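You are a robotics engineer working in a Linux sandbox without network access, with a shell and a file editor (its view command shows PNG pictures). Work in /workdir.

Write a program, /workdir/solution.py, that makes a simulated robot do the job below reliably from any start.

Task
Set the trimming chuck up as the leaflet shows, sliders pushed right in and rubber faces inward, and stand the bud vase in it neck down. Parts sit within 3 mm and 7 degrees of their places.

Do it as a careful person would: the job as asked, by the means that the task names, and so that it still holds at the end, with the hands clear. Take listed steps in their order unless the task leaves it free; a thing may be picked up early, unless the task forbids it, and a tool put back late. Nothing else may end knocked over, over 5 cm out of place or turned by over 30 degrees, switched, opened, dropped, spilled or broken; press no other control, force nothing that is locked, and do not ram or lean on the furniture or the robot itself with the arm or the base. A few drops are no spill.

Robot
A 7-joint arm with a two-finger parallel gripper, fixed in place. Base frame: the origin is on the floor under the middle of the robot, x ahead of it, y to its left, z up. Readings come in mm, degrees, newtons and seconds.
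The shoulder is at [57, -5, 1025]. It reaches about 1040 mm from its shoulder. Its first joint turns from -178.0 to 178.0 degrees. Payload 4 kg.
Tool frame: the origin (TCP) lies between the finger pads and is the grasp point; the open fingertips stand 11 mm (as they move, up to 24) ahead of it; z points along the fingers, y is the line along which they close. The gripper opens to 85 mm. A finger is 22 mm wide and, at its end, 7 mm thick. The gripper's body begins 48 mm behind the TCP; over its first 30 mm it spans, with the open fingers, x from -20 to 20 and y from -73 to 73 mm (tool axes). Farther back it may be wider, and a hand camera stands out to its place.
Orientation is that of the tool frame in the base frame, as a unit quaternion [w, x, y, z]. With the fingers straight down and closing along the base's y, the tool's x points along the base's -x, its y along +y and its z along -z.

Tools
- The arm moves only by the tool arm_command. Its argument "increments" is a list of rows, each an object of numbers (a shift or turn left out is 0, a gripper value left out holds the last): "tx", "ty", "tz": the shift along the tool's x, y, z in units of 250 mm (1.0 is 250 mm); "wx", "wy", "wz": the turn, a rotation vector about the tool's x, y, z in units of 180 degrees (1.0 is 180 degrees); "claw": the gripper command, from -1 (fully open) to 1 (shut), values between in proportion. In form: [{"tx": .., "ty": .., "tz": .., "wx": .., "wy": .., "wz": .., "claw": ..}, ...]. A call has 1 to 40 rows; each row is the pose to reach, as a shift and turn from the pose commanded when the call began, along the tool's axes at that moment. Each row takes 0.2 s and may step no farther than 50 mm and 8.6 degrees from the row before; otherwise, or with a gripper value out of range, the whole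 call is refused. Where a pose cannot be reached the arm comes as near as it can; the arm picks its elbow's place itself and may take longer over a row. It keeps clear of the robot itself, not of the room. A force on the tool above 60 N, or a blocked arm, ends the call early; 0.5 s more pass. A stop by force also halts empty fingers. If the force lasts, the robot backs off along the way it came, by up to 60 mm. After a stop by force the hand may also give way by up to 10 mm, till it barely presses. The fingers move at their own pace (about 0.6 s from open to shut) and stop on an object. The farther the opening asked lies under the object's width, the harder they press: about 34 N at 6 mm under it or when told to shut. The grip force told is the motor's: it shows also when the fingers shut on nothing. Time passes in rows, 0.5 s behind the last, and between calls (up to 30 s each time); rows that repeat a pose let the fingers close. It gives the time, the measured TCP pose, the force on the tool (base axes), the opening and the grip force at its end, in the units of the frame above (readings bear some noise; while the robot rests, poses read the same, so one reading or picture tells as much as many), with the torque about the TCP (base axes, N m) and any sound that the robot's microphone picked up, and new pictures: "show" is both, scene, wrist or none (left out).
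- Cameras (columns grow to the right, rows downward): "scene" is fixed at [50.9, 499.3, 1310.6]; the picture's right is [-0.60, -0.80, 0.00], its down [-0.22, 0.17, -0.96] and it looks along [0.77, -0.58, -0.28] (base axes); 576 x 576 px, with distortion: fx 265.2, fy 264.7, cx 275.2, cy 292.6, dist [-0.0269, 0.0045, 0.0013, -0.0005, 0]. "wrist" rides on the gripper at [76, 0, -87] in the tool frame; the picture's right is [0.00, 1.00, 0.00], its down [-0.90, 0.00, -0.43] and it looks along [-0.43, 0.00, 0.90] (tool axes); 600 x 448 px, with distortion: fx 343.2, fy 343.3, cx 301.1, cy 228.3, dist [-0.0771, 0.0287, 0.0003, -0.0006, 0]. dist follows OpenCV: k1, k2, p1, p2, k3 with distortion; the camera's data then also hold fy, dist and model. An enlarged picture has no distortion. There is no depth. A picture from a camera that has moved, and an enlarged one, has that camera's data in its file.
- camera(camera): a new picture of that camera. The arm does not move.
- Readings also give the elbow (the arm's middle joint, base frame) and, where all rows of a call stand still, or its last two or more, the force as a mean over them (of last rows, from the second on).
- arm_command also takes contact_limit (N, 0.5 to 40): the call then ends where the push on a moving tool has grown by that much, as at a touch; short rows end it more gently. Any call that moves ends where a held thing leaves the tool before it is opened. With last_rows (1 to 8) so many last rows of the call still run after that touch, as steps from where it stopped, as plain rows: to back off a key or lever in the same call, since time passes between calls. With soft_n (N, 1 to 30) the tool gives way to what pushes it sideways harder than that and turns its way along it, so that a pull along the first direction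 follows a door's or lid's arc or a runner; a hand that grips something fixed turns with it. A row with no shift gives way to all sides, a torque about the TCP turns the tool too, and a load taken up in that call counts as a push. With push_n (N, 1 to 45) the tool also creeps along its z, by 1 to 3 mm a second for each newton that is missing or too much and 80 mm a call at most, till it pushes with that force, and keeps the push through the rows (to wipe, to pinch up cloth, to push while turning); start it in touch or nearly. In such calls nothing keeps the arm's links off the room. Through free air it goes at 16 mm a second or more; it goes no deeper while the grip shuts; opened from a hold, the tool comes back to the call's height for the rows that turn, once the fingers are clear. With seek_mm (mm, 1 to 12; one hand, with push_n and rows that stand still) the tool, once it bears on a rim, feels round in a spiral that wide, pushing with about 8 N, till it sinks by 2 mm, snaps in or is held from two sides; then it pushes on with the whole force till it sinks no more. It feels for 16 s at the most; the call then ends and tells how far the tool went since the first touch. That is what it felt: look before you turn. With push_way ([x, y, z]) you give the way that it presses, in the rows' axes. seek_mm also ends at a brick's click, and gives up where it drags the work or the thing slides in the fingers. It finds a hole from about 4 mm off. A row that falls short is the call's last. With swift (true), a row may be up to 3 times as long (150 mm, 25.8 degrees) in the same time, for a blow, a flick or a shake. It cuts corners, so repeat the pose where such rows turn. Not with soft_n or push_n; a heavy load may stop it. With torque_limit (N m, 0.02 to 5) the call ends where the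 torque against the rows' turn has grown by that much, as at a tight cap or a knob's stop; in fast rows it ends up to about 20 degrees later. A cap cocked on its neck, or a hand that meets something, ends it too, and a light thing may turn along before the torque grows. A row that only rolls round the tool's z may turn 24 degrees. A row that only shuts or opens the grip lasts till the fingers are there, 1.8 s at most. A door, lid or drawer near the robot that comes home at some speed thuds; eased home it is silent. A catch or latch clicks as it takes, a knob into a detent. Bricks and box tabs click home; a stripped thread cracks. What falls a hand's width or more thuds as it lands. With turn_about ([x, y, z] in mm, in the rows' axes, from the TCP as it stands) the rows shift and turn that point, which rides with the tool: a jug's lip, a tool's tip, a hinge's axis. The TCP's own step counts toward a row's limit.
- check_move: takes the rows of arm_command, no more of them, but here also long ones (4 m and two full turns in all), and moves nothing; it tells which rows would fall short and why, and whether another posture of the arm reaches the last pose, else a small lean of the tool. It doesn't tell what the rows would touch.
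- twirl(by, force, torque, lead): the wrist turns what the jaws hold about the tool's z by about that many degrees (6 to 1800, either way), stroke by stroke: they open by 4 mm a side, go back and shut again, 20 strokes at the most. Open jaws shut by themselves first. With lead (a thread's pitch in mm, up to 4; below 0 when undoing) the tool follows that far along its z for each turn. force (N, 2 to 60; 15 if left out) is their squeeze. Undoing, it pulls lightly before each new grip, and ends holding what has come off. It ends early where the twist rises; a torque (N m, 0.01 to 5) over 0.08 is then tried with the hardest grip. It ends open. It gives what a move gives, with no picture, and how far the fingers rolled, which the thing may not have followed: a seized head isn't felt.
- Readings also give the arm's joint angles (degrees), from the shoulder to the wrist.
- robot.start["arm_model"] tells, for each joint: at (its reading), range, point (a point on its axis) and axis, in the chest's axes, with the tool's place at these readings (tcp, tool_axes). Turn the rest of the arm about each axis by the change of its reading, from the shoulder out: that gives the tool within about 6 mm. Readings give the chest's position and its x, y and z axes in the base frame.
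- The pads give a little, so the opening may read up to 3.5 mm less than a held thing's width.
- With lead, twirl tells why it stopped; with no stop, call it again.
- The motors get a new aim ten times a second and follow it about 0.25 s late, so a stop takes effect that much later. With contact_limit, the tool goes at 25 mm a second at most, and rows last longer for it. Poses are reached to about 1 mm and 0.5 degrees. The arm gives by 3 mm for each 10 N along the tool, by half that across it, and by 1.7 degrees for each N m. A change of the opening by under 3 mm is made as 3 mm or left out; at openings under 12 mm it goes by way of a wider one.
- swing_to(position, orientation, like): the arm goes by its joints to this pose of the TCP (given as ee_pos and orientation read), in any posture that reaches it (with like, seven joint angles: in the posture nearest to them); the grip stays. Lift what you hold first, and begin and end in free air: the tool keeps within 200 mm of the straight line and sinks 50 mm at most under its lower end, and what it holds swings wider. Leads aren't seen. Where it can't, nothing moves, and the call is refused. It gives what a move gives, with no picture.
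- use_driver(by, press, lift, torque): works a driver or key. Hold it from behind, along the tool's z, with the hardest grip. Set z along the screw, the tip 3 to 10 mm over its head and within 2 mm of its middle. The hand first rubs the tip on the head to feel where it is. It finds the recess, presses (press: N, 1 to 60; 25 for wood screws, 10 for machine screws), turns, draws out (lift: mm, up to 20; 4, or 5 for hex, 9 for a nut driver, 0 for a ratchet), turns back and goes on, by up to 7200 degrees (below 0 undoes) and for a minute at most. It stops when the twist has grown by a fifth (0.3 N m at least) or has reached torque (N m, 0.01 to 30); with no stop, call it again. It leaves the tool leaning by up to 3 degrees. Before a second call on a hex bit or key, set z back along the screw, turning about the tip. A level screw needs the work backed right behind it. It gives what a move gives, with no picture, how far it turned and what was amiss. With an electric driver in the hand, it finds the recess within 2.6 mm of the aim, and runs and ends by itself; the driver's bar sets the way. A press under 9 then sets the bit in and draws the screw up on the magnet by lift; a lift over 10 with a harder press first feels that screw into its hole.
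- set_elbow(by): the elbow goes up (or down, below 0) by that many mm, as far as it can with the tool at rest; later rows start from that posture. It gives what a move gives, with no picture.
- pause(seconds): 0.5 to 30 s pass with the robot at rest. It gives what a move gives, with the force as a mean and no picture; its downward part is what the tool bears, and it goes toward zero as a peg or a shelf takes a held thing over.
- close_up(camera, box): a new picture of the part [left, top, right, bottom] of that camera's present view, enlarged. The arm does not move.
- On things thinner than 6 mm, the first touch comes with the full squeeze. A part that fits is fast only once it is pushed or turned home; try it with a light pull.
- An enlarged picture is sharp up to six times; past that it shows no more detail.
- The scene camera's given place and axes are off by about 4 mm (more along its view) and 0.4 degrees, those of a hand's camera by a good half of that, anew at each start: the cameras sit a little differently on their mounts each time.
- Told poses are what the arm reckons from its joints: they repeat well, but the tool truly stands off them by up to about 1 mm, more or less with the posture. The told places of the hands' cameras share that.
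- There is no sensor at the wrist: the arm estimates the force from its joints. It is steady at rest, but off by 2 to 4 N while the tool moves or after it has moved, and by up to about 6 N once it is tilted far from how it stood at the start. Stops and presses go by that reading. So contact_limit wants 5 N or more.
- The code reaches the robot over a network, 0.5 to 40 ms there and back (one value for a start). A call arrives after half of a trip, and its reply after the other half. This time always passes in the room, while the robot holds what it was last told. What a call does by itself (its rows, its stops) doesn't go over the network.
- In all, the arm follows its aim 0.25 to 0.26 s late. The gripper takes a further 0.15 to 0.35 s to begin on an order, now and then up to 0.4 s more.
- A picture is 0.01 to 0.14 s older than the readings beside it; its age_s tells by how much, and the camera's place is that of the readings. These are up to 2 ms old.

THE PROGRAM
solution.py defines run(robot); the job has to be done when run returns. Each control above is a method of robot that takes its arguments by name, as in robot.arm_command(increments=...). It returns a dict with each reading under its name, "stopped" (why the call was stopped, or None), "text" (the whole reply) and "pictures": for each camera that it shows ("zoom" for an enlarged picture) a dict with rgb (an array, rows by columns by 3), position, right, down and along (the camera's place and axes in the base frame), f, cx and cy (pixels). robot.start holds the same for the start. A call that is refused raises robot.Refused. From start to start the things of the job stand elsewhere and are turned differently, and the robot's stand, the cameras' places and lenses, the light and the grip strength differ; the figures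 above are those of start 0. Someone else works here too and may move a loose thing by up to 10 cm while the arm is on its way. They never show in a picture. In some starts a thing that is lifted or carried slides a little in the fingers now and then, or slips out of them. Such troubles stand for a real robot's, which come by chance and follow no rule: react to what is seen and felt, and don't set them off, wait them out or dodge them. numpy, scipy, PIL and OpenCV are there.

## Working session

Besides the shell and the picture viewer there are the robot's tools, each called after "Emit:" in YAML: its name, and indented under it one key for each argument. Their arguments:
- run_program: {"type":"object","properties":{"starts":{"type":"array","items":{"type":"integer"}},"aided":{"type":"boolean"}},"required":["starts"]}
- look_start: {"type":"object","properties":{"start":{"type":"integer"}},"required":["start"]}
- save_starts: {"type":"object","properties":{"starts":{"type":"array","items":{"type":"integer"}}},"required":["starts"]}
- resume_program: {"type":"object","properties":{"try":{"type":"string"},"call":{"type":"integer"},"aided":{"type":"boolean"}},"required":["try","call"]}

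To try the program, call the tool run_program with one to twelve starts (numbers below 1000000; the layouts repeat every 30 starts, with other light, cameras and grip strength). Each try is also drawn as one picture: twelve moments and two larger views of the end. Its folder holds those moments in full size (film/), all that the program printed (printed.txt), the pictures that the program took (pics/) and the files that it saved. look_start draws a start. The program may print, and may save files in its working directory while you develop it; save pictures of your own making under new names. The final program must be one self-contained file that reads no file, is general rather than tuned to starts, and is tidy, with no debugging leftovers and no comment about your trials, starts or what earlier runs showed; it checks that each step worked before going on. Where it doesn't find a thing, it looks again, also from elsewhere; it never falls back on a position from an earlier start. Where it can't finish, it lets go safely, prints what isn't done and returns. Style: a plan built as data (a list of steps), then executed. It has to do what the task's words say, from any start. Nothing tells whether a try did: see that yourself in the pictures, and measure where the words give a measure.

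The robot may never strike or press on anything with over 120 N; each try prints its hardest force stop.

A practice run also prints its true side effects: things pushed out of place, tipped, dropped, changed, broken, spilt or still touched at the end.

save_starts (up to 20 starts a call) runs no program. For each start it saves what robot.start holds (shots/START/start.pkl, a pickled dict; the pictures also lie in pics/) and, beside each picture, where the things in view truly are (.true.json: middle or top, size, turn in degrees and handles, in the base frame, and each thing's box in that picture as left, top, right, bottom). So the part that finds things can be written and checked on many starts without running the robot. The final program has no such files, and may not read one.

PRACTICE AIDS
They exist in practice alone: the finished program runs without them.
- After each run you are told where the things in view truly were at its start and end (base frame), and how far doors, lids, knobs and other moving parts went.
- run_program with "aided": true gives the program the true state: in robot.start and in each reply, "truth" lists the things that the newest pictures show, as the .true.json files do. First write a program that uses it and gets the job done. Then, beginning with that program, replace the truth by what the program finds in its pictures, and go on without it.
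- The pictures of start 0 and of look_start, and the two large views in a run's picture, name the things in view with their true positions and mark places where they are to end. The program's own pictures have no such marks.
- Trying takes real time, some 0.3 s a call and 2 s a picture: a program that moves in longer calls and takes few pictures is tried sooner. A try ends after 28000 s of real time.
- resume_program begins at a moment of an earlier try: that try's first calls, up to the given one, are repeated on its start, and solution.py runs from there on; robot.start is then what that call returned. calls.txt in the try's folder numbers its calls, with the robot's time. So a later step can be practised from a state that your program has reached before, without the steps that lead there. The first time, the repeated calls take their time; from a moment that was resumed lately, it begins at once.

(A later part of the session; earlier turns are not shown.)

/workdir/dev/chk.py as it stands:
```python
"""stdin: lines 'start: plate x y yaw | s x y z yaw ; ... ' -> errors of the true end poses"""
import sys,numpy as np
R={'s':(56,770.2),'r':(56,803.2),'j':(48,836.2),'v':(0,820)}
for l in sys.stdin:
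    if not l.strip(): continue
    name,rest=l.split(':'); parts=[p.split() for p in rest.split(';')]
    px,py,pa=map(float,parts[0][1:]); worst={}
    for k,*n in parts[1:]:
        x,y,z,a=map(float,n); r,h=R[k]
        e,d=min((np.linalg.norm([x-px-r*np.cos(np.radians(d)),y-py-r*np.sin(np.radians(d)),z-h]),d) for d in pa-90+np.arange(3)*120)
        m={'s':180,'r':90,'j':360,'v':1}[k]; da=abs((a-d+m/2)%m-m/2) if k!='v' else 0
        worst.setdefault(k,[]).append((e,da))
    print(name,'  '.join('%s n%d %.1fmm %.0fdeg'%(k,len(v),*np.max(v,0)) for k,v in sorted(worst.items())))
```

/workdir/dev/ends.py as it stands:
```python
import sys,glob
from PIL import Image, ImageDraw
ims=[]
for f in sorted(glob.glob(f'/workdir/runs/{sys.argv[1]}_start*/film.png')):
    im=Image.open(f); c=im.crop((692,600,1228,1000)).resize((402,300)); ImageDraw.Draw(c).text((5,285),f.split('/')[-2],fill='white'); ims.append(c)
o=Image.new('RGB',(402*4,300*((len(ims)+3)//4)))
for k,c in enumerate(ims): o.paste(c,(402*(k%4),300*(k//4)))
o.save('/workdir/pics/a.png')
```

Emit:
run_program:
  starts: [224,225,226,227,228,229,230,231,232,233,234,235]
  aided: false

```text
start 224: the program ran to its end; ended at 294 s after 229 calls; force stops 0; side effects: none; picture: runs/045_start224/film.png
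truly, at the start (base frame, mm): chuck plate middle [598.0, 100.0, 753.0], turned -91.0 degrees; chuck slider middle [480.0, 262.0, 758.0], turned -26.0 degrees; square rod middle [485.0, -68.0, 781.0], turned -97.0 degrees; chuck jaw middle [568.0, 355.0, 754.0], turned 118.0 degrees; chuck slider middle [618.0, 263.0, 758.0], turned -153.0 degrees; square rod middle [481.0, -104.0, 781.0], turned -97.0 degrees; chuck jaw middle [442.0, 122.0, 754.0], turned -111.0 degrees; chuck slider middle [714.0, 286.0, 758.0], turned 99.0 degrees; square rod middle [476.0, -140.0, 781.0], turned -97.0 degrees; chuck jaw middle [659.0, 361.0, 754.0], turned 52.0 degrees; upturned bud vase middle [726.0, -124.0, 793.0], turned 9.0 degrees
truly, at the end (base frame, mm): chuck plate middle [598.0, 100.0, 753.0], turned -91.0 degrees; chuck slider middle [541.0, 100.0, 770.0], turned -1.0 degrees; chuck jaw middle [623.0, 141.0, 836.0], turned 59.0 degrees; chuck slider middle [627.0, 148.0, 770.0], turned -121.0 degrees; square rod middle [542.0, 100.0, 803.0], turned -91.0 degrees; chuck jaw middle [551.0, 100.0, 836.0], turned 179.0 degrees; chuck slider middle [626.0, 51.0, 770.0], turned -61.0 degrees; square rod middle [627.0, 148.0, 803.0], turned -31.0 degrees; chuck jaw middle [621.0, 60.0, 835.0], turned -61.0 degrees; upturned bud vase middle [598.0, 101.0, 820.0], turned 10.0 degrees; bisque collar middle [645.0, -90.0, 755.0], turned -90.0 degrees; leaflet middle [875.0, 105.0, 873.0], turned -90.0 degrees; rod block middle [479.0, -104.0, 752.0], turned -97.0 degrees
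Done: the chuck is set up and the vase stands in it.

start 225: the program ran to its end; ended at 305 s after 231 calls; force stops 0; side effects: none; picture: runs/045_start225/film.png
truly, at the start (base frame, mm): chuck plate middle [665.0, 157.0, 753.0], turned -4.0 degrees; chuck slider middle [606.0, 415.0, 758.0], turned -163.0 degrees; square rod middle [488.0, -19.0, 781.0], turned -78.0 degrees; chuck jaw middle [460.0, 193.0, 754.0], turned 160.0 degrees; chuck slider middle [593.0, 344.0, 758.0], turned -10.0 degrees; square rod middle [496.0, -54.0, 781.0], turned -78.0 degrees; chuck jaw middle [765.0, 317.0, 754.0], turned 92.0 degrees; chuck slider middle [711.0, 406.0, 758.0], turned 25.0 degrees; square rod middle [503.0, -89.0, 781.0], turned -78.0 degrees; chuck jaw middle [537.0, 369.0, 754.0], turned 168.0 degrees; upturned bud vase middle [660.0, -44.0, 799.0], turned -93.0 degrees; red thumb nut middle [610.0, -315.0, 876.0], turned -90.0 degrees; rod block middle [496.0, -54.0, 752.0], turned -78.0 degrees; brush bridge middle [610.0, -400.0, 853.0], turned -90.0 degrees; new screen middle [610.0, -400.0, 827.0], turned -90.0 degrees; torn screen middle [700.0, -220.0, 760.0], turned -90.0 degrees
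truly, at the end (base frame, mm): chuck plate middle [665.0, 157.0, 753.0], turned -4.0 degrees; chuck slider middle [716.0, 181.0, 770.0], turned -154.0 degrees; chuck jaw middle [626.0, 184.0, 836.0], turned 146.0 degrees; chuck slider middle [619.0, 189.0, 770.0], turned -34.0 degrees; chuck jaw middle [663.0, 110.0, 836.0], turned -94.0 degrees; chuck slider middle [662.0, 101.0, 770.0], turned -94.0 degrees; square rod middle [716.0, 181.0, 803.0], turned -64.0 degrees; chuck jaw middle [708.0, 178.0, 836.0], turned 26.0 degrees; upturned bud vase middle [665.0, 157.0, 820.0], turned -150.0 degrees; leaflet middle [925.0, 155.0, 873.0], turned -90.0 degrees; bisque collar middle [660.0, -44.0, 755.0], turned -93.0 degrees; rod block middle [495.0, -54.0, 752.0], turned -78.0 degrees
Done: the chuck is set up and the vase stands in it.

start 226: the program ran to its end; ended at 311 s after 234 calls; force stops 0; side effects: none; picture: runs/045_start226/film.png
truly, at the start (base frame, mm): chuck plate middle [720.0, 205.0, 753.0], turned -90.0 degrees; chuck slider middle [532.0, 299.0, 758.0], turned -63.0 degrees; square rod middle [550.0, 101.0, 781.0], turned -80.0 degrees; chuck jaw middle [557.0, 227.0, 754.0], turned 148.0 degrees; chuck slider middle [598.0, 394.0, 758.0], turned 13.0 degrees; square rod middle [556.0, 66.0, 781.0], turned -80.0 degrees; chuck jaw middle [548.0, 171.0, 754.0], turned -140.0 degrees; chuck slider middle [819.0, 363.0, 758.0], turned -21.0 degrees; square rod middle [563.0, 30.0, 781.0], turned -80.0 degrees; chuck jaw middle [799.0, 424.0, 754.0], turned -82.0 degrees; upturned bud vase middle [779.0, -52.0, 793.0], turned -142.0 degrees; red thumb nut middle [660.0, -265.0, 876.0], turned -90.0 degrees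; brush bridge middle [660.0, -350.0, 853.0], turned -90.0 degrees; new screen middle [660.0, -350.0, 827.0], turned -90.0 degrees; red thumb nut middle [660.0, -435.0, 876.0], turned -90.0 degrees; strainer stand middle [660.0, -350.0, 811.0], turned -90.0 degrees
truly, at the end (base frame, mm): chuck plate middle [720.0, 205.0, 753.0], turned -90.0 degrees; chuck slider middle [664.0, 205.0, 770.0], turned -180.0 degrees; chuck jaw middle [673.0, 206.0, 836.0], turned -180.0 degrees; chuck slider middle [748.0, 254.0, 770.0], turned 60.0 degrees; square rod middle [664.0, 205.0, 803.0], turned 0.0 degrees; chuck jaw middle [744.0, 246.0, 836.0], turned 60.0 degrees; chuck slider middle [749.0, 157.0, 770.0], turned -60.0 degrees; square rod middle [748.0, 254.0, 803.0], turned -30.0 degrees; chuck jaw middle [744.0, 165.0, 836.0], turned -60.0 degrees; upturned bud vase middle [720.0, 205.0, 820.0], turned -175.0 degrees; leaflet middle [966.0, 213.0, 873.0], turned -91.0 degrees; bisque collar middle [745.0, 10.0, 755.0], turned -90.0 degrees; rod block middle [555.0, 65.0, 752.0], turned -80.0 degrees
Done: the chuck is set up and the vase stands in it.

start 227: the program ran to its end; ended at 288 s after 229 calls; force stops 0; side effects: none; picture: runs/045_start227/film.png
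truly, at the start (base frame, mm): chuck plate middle [586.0, 103.0, 753.0], turned -90.0 degrees; chuck slider middle [521.0, 353.0, 758.0], turned 22.0 degrees; square rod middle [439.0, -110.0, 781.0], turned -65.0 degrees; chuck jaw middle [520.0, 265.0, 754.0], turned 90.0 degrees; chuck slider middle [605.0, 328.0, 758.0], turned 4.0 degrees; square rod middle [454.0, -143.0, 781.0], turned -65.0 degrees; chuck jaw middle [461.0, 275.0, 754.0], turned -74.0 degrees; chuck slider middle [594.0, 263.0, 758.0], turned 28.0 degrees; square rod middle [469.0, -175.0, 781.0], turned -65.0 degrees; chuck jaw middle [375.0, 137.0, 754.0], turned -61.0 degrees; upturned bud vase middle [697.0, -135.0, 793.0], turned -62.0 degrees; rod block middle [454.0, -143.0, 752.0], turned -65.0 degrees; red thumb nut middle [510.0, -365.0, 876.0], turned -90.0 degrees; bisque collar middle [595.0, -90.0, 755.0], turned -90.0 degrees; torn screen middle [600.0, -270.0, 760.0], turned -90.0 degrees; brush bridge middle [510.0, -450.0, 853.0], turned -90.0 degrees
truly, at the end (base frame, mm): chuck plate middle [586.0, 103.0, 753.0], turned -90.0 degrees; chuck slider middle [614.0, 53.0, 770.0], turned -60.0 degrees; chuck jaw middle [609.0, 143.0, 836.0], turned 60.0 degrees; chuck slider middle [614.0, 151.0, 770.0], turned 60.0 degrees; square rod middle [614.0, 151.0, 803.0], turned -30.0 degrees; chuck jaw middle [539.0, 103.0, 836.0], turned 180.0 degrees; chuck slider middle [529.0, 103.0, 770.0], turned 0.0 degrees; square rod middle [530.0, 103.0, 803.0], turned -90.0 degrees; chuck jaw middle [609.0, 62.0, 836.0], turned -60.0 degrees; upturned bud vase middle [586.0, 102.0, 820.0], turned -131.0 degrees; leaflet middle [818.0, 153.0, 873.0], turned -90.0 degrees; bisque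 collar middle [595.0, -90.0, 755.0], turned -90.0 degrees; rod block middle [454.0, -143.0, 752.0], turned -65.0 degrees
Done: the chuck is set up and the vase stands in it.

start 228: the program ran to its end; ended at 293 s after 238 calls; force stops 0; side effects: none; picture: runs/045_start228/film.png
truly, at the start (base frame, mm): chuck plate middle [623.0, 161.0, 753.0], turned -85.0 degrees; chuck slider middle [477.0, 345.0, 758.0], turned -169.0 degrees; square rod middle [434.0, 93.0, 781.0], turned -83.0 degrees; chuck jaw middle [431.0, 407.0, 754.0], turned 31.0 degrees; chuck slider middle [567.0, 333.0, 758.0], turned 1.0 degrees; square rod middle [438.0, 57.0, 781.0], turned -83.0 degrees; chuck jaw middle [581.0, 398.0, 754.0], turned 89.0 degrees; chuck slider middle [697.0, 320.0, 758.0], turned -10.0 degrees; square rod middle [443.0, 22.0, 781.0], turned -83.0 degrees; chuck jaw middle [653.0, 402.0, 754.0], turned 55.0 degrees; upturned bud vase middle [725.0, -65.0, 793.0], turned 136.0 degrees; rod block middle [438.0, 57.0, 752.0], turned -83.0 degrees
truly, at the end (base frame, mm): chuck plate middle [623.0, 161.0, 753.0], turned -85.0 degrees; chuck slider middle [648.0, 212.0, 770.0], turned -116.0 degrees; chuck jaw middle [644.0, 204.0, 836.0], turned 64.0 degrees; chuck slider middle [567.0, 156.0, 770.0], turned 5.0 degrees; square rod middle [568.0, 157.0, 803.0], turned -85.0 degrees; chuck jaw middle [577.0, 157.0, 836.0], turned -175.0 degrees; chuck slider middle [655.0, 115.0, 770.0], turned -55.0 degrees; chuck jaw middle [650.0, 122.0, 836.0], turned -55.0 degrees; upturned bud vase middle [624.0, 161.0, 820.0], turned 134.0 degrees; leaflet middle [879.0, 151.0, 873.0], turned -90.0 degrees; bisque collar middle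 [645.0, -40.0, 755.0], turned -90.0 degrees; rod block middle [436.0, 57.0, 752.0], turned -82.0 degrees
Done: the chuck is set up and the vase stands in it.

start 229: the program ran to its end; ended at 328 s after 250 calls; force stops 0; side effects: none; picture: runs/045_start229/film.png
truly, at the start (base frame, mm): chuck plate middle [558.0, 3.0, 753.0], turned -88.0 degrees; chuck slider middle [394.0, 55.0, 758.0], turned -162.0 degrees; square rod middle [440.0, -172.0, 781.0], turned -112.0 degrees; chuck jaw middle [386.0, 233.0, 754.0], turned 150.0 degrees; chuck slider middle [634.0, 185.0, 758.0], turned -90.0 degrees; square rod middle [426.0, -206.0, 781.0], turned -112.0 degrees; chuck jaw middle [460.0, 237.0, 754.0], turned 99.0 degrees; chuck slider middle [535.0, 177.0, 758.0], turned 16.0 degrees; square rod middle [412.0, -239.0, 781.0], turned -112.0 degrees; chuck jaw middle [629.0, 251.0, 754.0], turned -112.0 degrees; upturned bud vase middle [565.0, -212.0, 793.0], turned -118.0 degrees; bisque collar middle [528.0, -171.0, 755.0], turned -90.0 degrees; rod block middle [426.0, -206.0, 752.0], turned -112.0 degrees; leaflet middle [827.0, 32.0, 873.0], turned -92.0 degrees; torn screen middle [600.0, -370.0, 760.0], turned -90.0 degrees; red thumb nut middle [510.0, -465.0, 876.0], turned -90.0 degrees
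truly, at the end (base frame, mm): chuck plate middle [558.0, 3.0, 753.0], turned -88.0 degrees; chuck slider middle [502.0, 0.0, 770.0], turned -178.0 degrees; square rod middle [502.0, 0.0, 803.0], turned -88.0 degrees; chuck jaw middle [580.0, 45.0, 836.0], turned 62.0 degrees; chuck slider middle [584.0, 53.0, 770.0], turned -118.0 degrees; square rod middle [584.0, 52.0, 803.0], turned -28.0 degrees; chuck jaw middle [582.0, -37.0, 836.0], turned -58.0 degrees; chuck slider middle [588.0, -45.0, 770.0], turned -58.0 degrees; chuck jaw middle [510.0, 1.0, 836.0], turned -178.0 degrees; upturned bud vase middle [558.0, 4.0, 820.0], turned -125.0 degrees; bisque collar middle [528.0, -171.0, 755.0], turned -90.0 degrees; leaflet middle [827.0, 32.0, 873.0], turned -92.0 degrees; rod block middle [426.0, -205.0, 752.0], turned -112.0 degrees
Done: the chuck is set up and the vase stands in it.

start 230: the program ran to its end; ended at 319 s after 248 calls; force stops 0; side effects: none; picture: runs/045_start230/film.png
truly, at the start (base frame, mm): chuck plate middle [502.0, 103.0, 753.0], turned 92.0 degrees; chuck slider middle [456.0, 293.0, 758.0], turned -3.0 degrees; square rod middle [443.0, -83.0, 781.0], turned -55.0 degrees; chuck jaw middle [441.0, 345.0, 754.0], turned -19.0 degrees; chuck slider middle [528.0, 281.0, 758.0], turned -9.0 degrees; square rod middle [463.0, -113.0, 781.0], turned -55.0 degrees; chuck jaw middle [545.0, 354.0, 754.0], turned -105.0 degrees; chuck slider middle [658.0, 236.0, 758.0], turned -78.0 degrees; square rod middle [484.0, -142.0, 781.0], turned -55.0 degrees; chuck jaw middle [377.0, 289.0, 754.0], turned 50.0 degrees; upturned bud vase middle [653.0, -160.0, 793.0], turned 105.0 degrees; leaflet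 middle [828.0, 105.0, 873.0], turned -90.0 degrees
truly, at the end (base frame, mm): chuck plate middle [502.0, 103.0, 753.0], turned 92.0 degrees; chuck slider middle [477.0, 53.0, 770.0], turned 62.0 degrees; square rod middle [477.0, 53.0, 803.0], turned -28.0 degrees; chuck jaw middle [549.0, 105.0, 836.0], turned 2.0 degrees; chuck slider middle [559.0, 106.0, 770.0], turned 2.0 degrees; square rod middle [559.0, 105.0, 803.0], turned 2.0 degrees; chuck jaw middle [478.0, 143.0, 836.0], turned 122.0 degrees; chuck slider middle [473.0, 151.0, 770.0], turned -58.0 degrees; chuck jaw middle [482.0, 61.0, 836.0], turned -118.0 degrees; upturned bud vase middle [502.0, 103.0, 820.0], turned 111.0 degrees; rod block middle [463.0, -113.0, 752.0], turned -55.0 degrees; bisque collar middle [637.0, -107.0, 755.0], turned -79.0 degrees; leaflet middle [828.0, 105.0, 873.0], turned -90.0 degrees
Done: the chuck is set up and the vase stands in it.

start 231: the program ran to its end; ended at 331 s after 252 calls; force stops 0; side effects: none; picture: runs/045_start231/film.png
truly, at the start (base frame, mm): chuck plate middle [638.0, 192.0, 753.0], turned -88.0 degrees; chuck slider middle [427.0, 355.0, 758.0], turned -113.0 degrees; square rod middle [429.0, 29.0, 781.0], turned -85.0 degrees; chuck jaw middle [764.0, 402.0, 754.0], turned 86.0 degrees; chuck slider middle [463.0, 250.0, 758.0], turned 68.0 degrees; square rod middle [432.0, -7.0, 781.0], turned -85.0 degrees; chuck jaw middle [632.0, 408.0, 754.0], turned -166.0 degrees; chuck slider middle [696.0, 405.0, 758.0], turned -156.0 degrees; square rod middle [435.0, -42.0, 781.0], turned -85.0 degrees; chuck jaw middle [584.0, 44.0, 754.0], turned -4.0 degrees; upturned bud vase middle [732.0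, -65.0, 793.0], turned -166.0 degrees; rod block middle [432.0, -7.0, 752.0], turned -85.0 degrees
truly, at the end (base frame, mm): chuck plate middle [638.0, 192.0, 753.0], turned -88.0 degrees; chuck slider middle [582.0, 190.0, 770.0], turned -178.0 degrees; chuck jaw middle [664.0, 151.0, 836.0], turned -59.0 degrees; chuck slider middle [665.0, 241.0, 770.0], turned 62.0 degrees; square rod middle [583.0, 190.0, 803.0], turned 2.0 degrees; chuck jaw middle [661.0, 233.0, 836.0], turned 62.0 degrees; chuck slider middle [668.0, 144.0, 770.0], turned 121.0 degrees; chuck jaw middle [592.0, 191.0, 836.0], turned -178.0 degrees; upturned bud vase middle [639.0, 191.0, 820.0], turned -169.0 degrees; leaflet middle [875.0, 155.0, 873.0], turned -90.0 degrees; bisque collar middle [645.0, -40.0, 755.0], turned -90.0 degrees; rod block middle [432.0, -6.0, 752.0], turned -85.0 degrees
Done: the chuck is set up and the vase stands in it.

start 232: the program ran to its end; ended at 394 s after 276 calls; force stops 0; side effects: none; picture: runs/045_start232/film.png
truly, at the start (base frame, mm): chuck plate middle [596.0, 154.0, 753.0], turned -87.0 degrees; chuck slider middle [444.0, 337.0, 758.0], turned -19.0 degrees; square rod middle [452.0, -24.0, 781.0], turned -79.0 degrees; chuck jaw middle [674.0, 401.0, 754.0], turned 11.0 degrees; chuck slider middle [538.0, 322.0, 758.0], turned -17.0 degrees; square rod middle [459.0, -59.0, 781.0], turned -79.0 degrees; chuck jaw middle [550.0, 415.0, 754.0], turned -72.0 degrees; chuck slider middle [685.0, 310.0, 758.0], turned -21.0 degrees; square rod middle [466.0, -94.0, 781.0], turned -79.0 degrees; chuck jaw middle [729.0, 375.0, 754.0], turned -67.0 degrees; upturned bud vase middle [559.0, -96.0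, 793.0], turned 115.0 degrees; red thumb nut middle [560.0, -315.0, 876.0], turned -90.0 degrees; rod block middle [459.0, -59.0, 752.0], turned -79.0 degrees; brush bridge middle [560.0, -400.0, 853.0], turned -90.0 degrees; bisque collar middle [645.0, -40.0, 755.0], turned -90.0 degrees; torn screen middle [650.0, -220.0, 760.0], turned -90.0 degrees
truly, at the end (base frame, mm): chuck plate middle [596.0, 154.0, 753.0], turned -88.0 degrees; chuck slider middle [623.0, 204.0, 770.0], turned 62.0 degrees; square rod middle [626.0, 106.0, 803.0], turned -58.0 degrees; chuck jaw middle [549.0, 152.0, 836.0], turned -178.0 degrees; chuck slider middle [540.0, 152.0, 770.0], turned 2.0 degrees; square rod middle [541.0, 152.0, 803.0], turned 2.0 degrees; chuck jaw middle [619.0, 195.0, 836.0], turned 62.0 degrees; chuck slider middle [626.0, 106.0, 770.0], turned -58.0 degrees; chuck jaw middle [622.0, 114.0, 836.0], turned -58.0 degrees; upturned bud vase middle [597.0, 154.0, 820.0], turned 119.0 degrees; bisque collar middle [645.0, -40.0, 755.0], turned -90.0 degrees; leaflet middle [880.0, 139.0, 873.0], turned -90.0 degrees; rod block middle [458.0, -59.0, 752.0], turned -79.0 degrees
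Trouble: the jaw does not lie as it was seen.
Done: the chuck is set up and the vase stands in it.

start 233: the program ran to its end; ended at 652 s after 413 calls; force stops 0; side effects: none; picture: runs/045_start233/film.png
truly, at the start (base frame, mm): chuck plate middle [670.0, 5.0, 753.0], turned -90.0 degrees; chuck slider middle [503.0, 26.0, 758.0], turned 53.0 degrees; square rod middle [521.0, -178.0, 781.0], turned -86.0 degrees; chuck jaw middle [507.0, 253.0, 754.0], turned -38.0 degrees; chuck slider middle [488.0, 96.0, 758.0], turned 95.0 degrees; square rod middle [524.0, -214.0, 781.0], turned -86.0 degrees; chuck jaw middle [602.0, 186.0, 754.0], turned -118.0 degrees; chuck slider middle [698.0, 174.0, 758.0], turned -129.0 degrees; square rod middle [526.0, -250.0, 781.0], turned -86.0 degrees; chuck jaw middle [758.0, 168.0, 754.0], turned -78.0 degrees; upturned bud vase middle [767.0, -177.0, 793.0], turned -113.0 degrees; rod block middle [524.0, -214.0, 752.0], turned -86.0 degrees; bisque collar middle [695.0, -190.0, 755.0], turned -90.0 degrees; red thumb nut middle [610.0, -465.0, 876.0], turned -90.0 degrees; torn screen middle [700.0, -370.0, 760.0], turned -90.0 degrees; leaflet middle [925.0, 14.0, 873.0], turned -89.0 degrees
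truly, at the end (base frame, mm): chuck plate middle [670.0, 5.0, 753.0], turned -90.0 degrees; chuck slider middle [698.0, -44.0, 770.0], turned -60.0 degrees; square rod middle [698.0, -44.0, 803.0], turned -60.0 degrees; chuck jaw middle [694.0, 47.0, 836.0], turned 60.0 degrees; chuck slider middle [698.0, 55.0, 770.0], turned 60.0 degrees; square rod middle [614.0, 4.0, 803.0], turned -90.0 degrees; chuck jaw middle [623.0, 5.0, 836.0], turned -180.0 degrees; chuck slider middle [614.0, 5.0, 770.0], turned -180.0 degrees; chuck jaw middle [694.0, -36.0, 836.0], turned -60.0 degrees; upturned bud vase middle [670.0, 5.0, 820.0], turned -85.0 degrees; leaflet middle [925.0, 14.0, 873.0], turned -89.0 degrees; bisque collar middle [695.0, -190.0, 755.0], turned -90.0 degrees; rod block middle [524.0, -214.0, 752.0], turned -86.0 degrees
Trouble: the slider does not sit well in the fingers.
Trouble: stopped in row 1: the held thing left the tool; the commanded pose is now the measured one.
Trouble: stopped in row 14: the held thing left the tool; the commanded pose is now the measured one.
Trouble: stopped in row 2: the held thing left the tool; the commanded pose is now the measured one.
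Done: the chuck is set up and the vase stands in it.

start 234: the program ran to its end; ended at 342 s after 258 calls; force stops 0; side effects: none; picture: runs/045_start234/film.png
truly, at the start (base frame, mm): chuck plate middle [620.0, 66.0, 753.0], turned -99.0 degrees; chuck slider middle [445.0, 290.0, 758.0], turned -114.0 degrees; square rod middle [559.0, -105.0, 781.0], turned -85.0 degrees; chuck jaw middle [521.0, 240.0, 754.0], turned 108.0 degrees; chuck slider middle [581.0, 277.0, 758.0], turned 8.0 degrees; square rod middle [562.0, -141.0, 781.0], turned -85.0 degrees; chuck jaw middle [440.0, 105.0, 754.0], turned 13.0 degrees; chuck slider middle [694.0, 272.0, 758.0], turned 55.0 degrees; square rod middle [565.0, -177.0, 781.0], turned -85.0 degrees; chuck jaw middle [770.0, 235.0, 754.0], turned 136.0 degrees; upturned bud vase middle [714.0, -148.0, 793.0], turned 103.0 degrees; red thumb nut middle [560.0, -415.0, 876.0], turned -90.0 degrees; brush bridge middle [560.0, -500.0, 853.0], turned -90.0 degrees; new screen middle [560.0, -500.0, 827.0], turned -90.0 degrees; red thumb nut middle [560.0, -585.0, 876.0], turned -90.0 degrees; strainer stand middle [560.0, -500.0, 811.0], turned -90.0 degrees
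truly, at the end (base frame, mm): chuck plate middle [620.0, 66.0, 753.0], turned -99.0 degrees; chuck slider middle [656.0, 110.0, 770.0], turned -129.0 degrees; chuck jaw middle [651.0, 103.0, 836.0], turned 51.0 degrees; chuck slider middle [565.0, 76.0, 770.0], turned -9.0 degrees; square rod middle [566.0, 76.0, 803.0], turned -99.0 degrees; chuck jaw middle [574.0, 75.0, 836.0], turned 171.0 degrees; chuck slider middle [641.0, 14.0, 770.0], turned -69.0 degrees; square rod middle [656.0, 110.0, 803.0], turned -129.0 degrees; chuck jaw middle [638.0, 22.0, 836.0], turned -69.0 degrees; upturned bud vase middle [621.0, 66.0, 820.0], turned 103.0 degrees; leaflet middle [879.0, -25.0, 873.0], turned -89.0 degrees; bisque collar middle [645.0, -140.0, 755.0], turned -90.0 degrees; rod block middle [562.0, -141.0, 752.0], turned -86.0 degrees
Done: the chuck is set up and the vase stands in it.

start 235: the program ran to its end; ended at 288 s after 229 calls; force stops 0; side effects: none; picture: runs/045_start235/film.png
truly, at the start (base frame, mm): chuck plate middle [547.0, 106.0, 753.0], turned -91.0 degrees; chuck slider middle [429.0, 275.0, 758.0], turned 165.0 degrees; square rod middle [460.0, -56.0, 781.0], turned -59.0 degrees; chuck jaw middle [377.0, 345.0, 754.0], turned -36.0 degrees; chuck slider middle [536.0, 260.0, 758.0], turned 12.0 degrees; square rod middle [479.0, -87.0, 781.0], turned -59.0 degrees; chuck jaw middle [603.0, 263.0, 754.0], turned 145.0 degrees; chuck slider middle [559.0, 337.0, 758.0], turned -95.0 degrees; square rod middle [498.0, -118.0, 781.0], turned -59.0 degrees; chuck jaw middle [675.0, 312.0, 754.0], turned 79.0 degrees; upturned bud vase middle [633.0, -166.0, 793.0], turned -95.0 degrees; rod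 block middle [479.0, -87.0, 752.0], turned -59.0 degrees; leaflet middle [825.0, 106.0, 873.0], turned -92.0 degrees; bisque collar middle [595.0, -90.0, 755.0], turned -90.0 degrees
truly, at the end (base frame, mm): chuck plate middle [547.0, 106.0, 753.0], turned -91.0 degrees; chuck slider middle [576.0, 153.0, 770.0], turned -121.0 degrees; square rod middle [574.0, 57.0, 803.0], turned -61.0 degrees; chuck jaw middle [572.0, 146.0, 836.0], turned 59.0 degrees; chuck slider middle [575.0, 56.0, 770.0], turned -61.0 degrees; square rod middle [491.0, 106.0, 803.0], turned -1.0 degrees; chuck jaw middle [500.0, 106.0, 836.0], turned 179.0 degrees; chuck slider middle [491.0, 106.0, 770.0], turned 179.0 degrees; chuck jaw middle [570.0, 65.0, 836.0], turned -61.0 degrees; upturned bud vase middle [547.0, 106.0, 820.0], turned -82.0 degrees; bisque collar middle [595.0, -90.0, 755.0], turned -90.0 degrees; leaflet middle [825.0, 106.0, 873.0], turned -92.0 degrees; rod block middle [479.0, -87.0, 752.0], turned -59.0 degrees
Done: the chuck is set up and the vase stands in it.
```

```bash
cd /workdir; python3 dev/chk.py <<'E'
224: p 598 100 -91; s 541 100 770 -1; j 623 141 836 59; s 627 148 770 -121; r 542 100 803 -91; j 551 100 836 179; s 626 51 770 -61; r 627 148 803 -31; j 621 60 835 -61; v 598 101 820 0
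225: p 665 157 -4; s 716 181 770 -154; j 626 184 836 146; s 619 189 770 -34; j 663 110 836 -94; s 662 101 770 -94; r 716 181 803 -64; j 708 178 836 26; v 665 157 820 0
226: p 720 205 -90; s 664 205 770 -180; j 673 206 836 -180; s 748 254 770 60; r 664 205 803 0; j 744 246 836 60; s 749 157 770 -60; r 748 254 803 -30; j 744 165 836 -60; v 720 205 820 0
227: p 586 103 -90; s 614 53 770 -60; j 609 143 836 60; s 614 151 770 60; r 614 151 803 -30; j 539 103 836 180; s 529 103 770 0; r 530 103 803 -90; j 609 62 836 -60; v 586 102 820 0
228: p 623 161 -85; s 648 212 770 -116; j 644 204 836 64; s 567 156 770 5; r 568 157 803 -85; j 577 157 836 -175; s 655 115 770 -55; j 650 122 836 -55; v 624 161 820 0
229: p 558 3 -88; s 502 0 770 -178; r 502 0 803 -88; j 580 45 836 62; s 584 53 770 -118; r 584 52 803 -28; j 582 -37 836 -58; s 588 -45 770 -58; j 510 1 836 -178; v 558 4 820 0
230: p 502 103 92; s 477 53 770 62; r 477 53 803 -28; j 549 105 836 2; s 559 106 770 2; r 559 105 803 2; j 478 143 836 122; s 473 151 770 -58; j 482 61 836 -118; v 502 103 820 0
231: p 638 192 -88; s 582 190 770 -178; j 664 151 836 -59; s 665 241 770 62; r 583 190 803 2; j 661 233 836 62; s 668 144 770 121; j 592 191 836 -178; v 639 191 820 0
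232: p 596 154 -88; s 623 204 770 62; r 626 106 803 -58; j 549 152 836 -178; s 540 152 770 2; r 541 152 803 2; j 619 195 836 62; s 626 106 770 -58; j 622 114 836 -58; v 597 154 820 0
233: p 670 5 -90; s 698 -44 770 -60; r 698 -44 803 -60; j 694 47 836 60; s 698 55 770 60; r 614 4 803 -90; j 623 5 836 -180; s 614 5 770 -180; j 694 -36 836 -60; v 670 5 820 0
234: p 620 66 -99; s 656 110 770 -129; j 651 103 836 51; s 565 76 770 -9; r 566 76 803 -99; j 574 75 836 171; s 641 14 770 -69; r 656 110 803 -129; j 638 22 836 -69; v 621 66 820 0
235: p 547 106 -91; s 576 153 770 -121; r 574 57 803 -61; j 572 146 836 59; s 575 56 770 -61; r 491 106 803 -1; j 500 106 836 179; s 491 106 770 179; j 570 65 836 -61; v 547 106 820 0
E
python3 dev/ends.py 045
```

```text
224 j n3 2.3mm 0deg  r n2 1.0mm 0deg  s n3 1.4mm 0deg  v n1 1.0mm 0deg
225 j n3 1.6mm 0deg  r n1 0.9mm 0deg  s n3 0.9mm 0deg  v n1 0.0mm 0deg
226 j n3 1.6mm 0deg  r n2 0.5mm 0deg  s n3 1.1mm 0deg  v n1 0.0mm 0deg
227 j n3 1.9mm 0deg  r n2 0.5mm 0deg  s n3 1.5mm 0deg  v n1 1.0mm 0deg
228 j n3 1.8mm 1deg  r n1 1.2mm 0deg  s n3 1.4mm 1deg  v n1 1.0mm 0deg
229 j n3 1.6mm 0deg  r n2 1.1mm 0deg  s n3 1.1mm 0deg  v n1 1.0mm 0deg
230 j n3 2.6mm 0deg  r n2 1.4mm 0deg  s n3 1.5mm 0deg  v n1 0.0mm 0deg
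231 j n3 2.1mm 1deg  r n1 1.0mm 0deg  s n3 0.9mm 1deg  v n1 1.4mm 0deg
232 j n3 1.5mm 0deg  r n2 1.0mm 0deg  s n3 0.9mm 0deg  v n1 1.0mm 0deg
233 j n3 1.0mm 0deg  r n2 1.0mm 0deg  s n3 1.5mm 0deg  v n1 0.0mm 0deg
234 j n3 2.1mm 0deg  r n2 1.8mm 0deg  s n3 1.3mm 0deg  v n1 1.0mm 0deg
235 j n3 1.3mm 0deg  r n2 1.0mm 0deg  s n3 1.3mm 0deg  v n1 0.0mm 0deg
```

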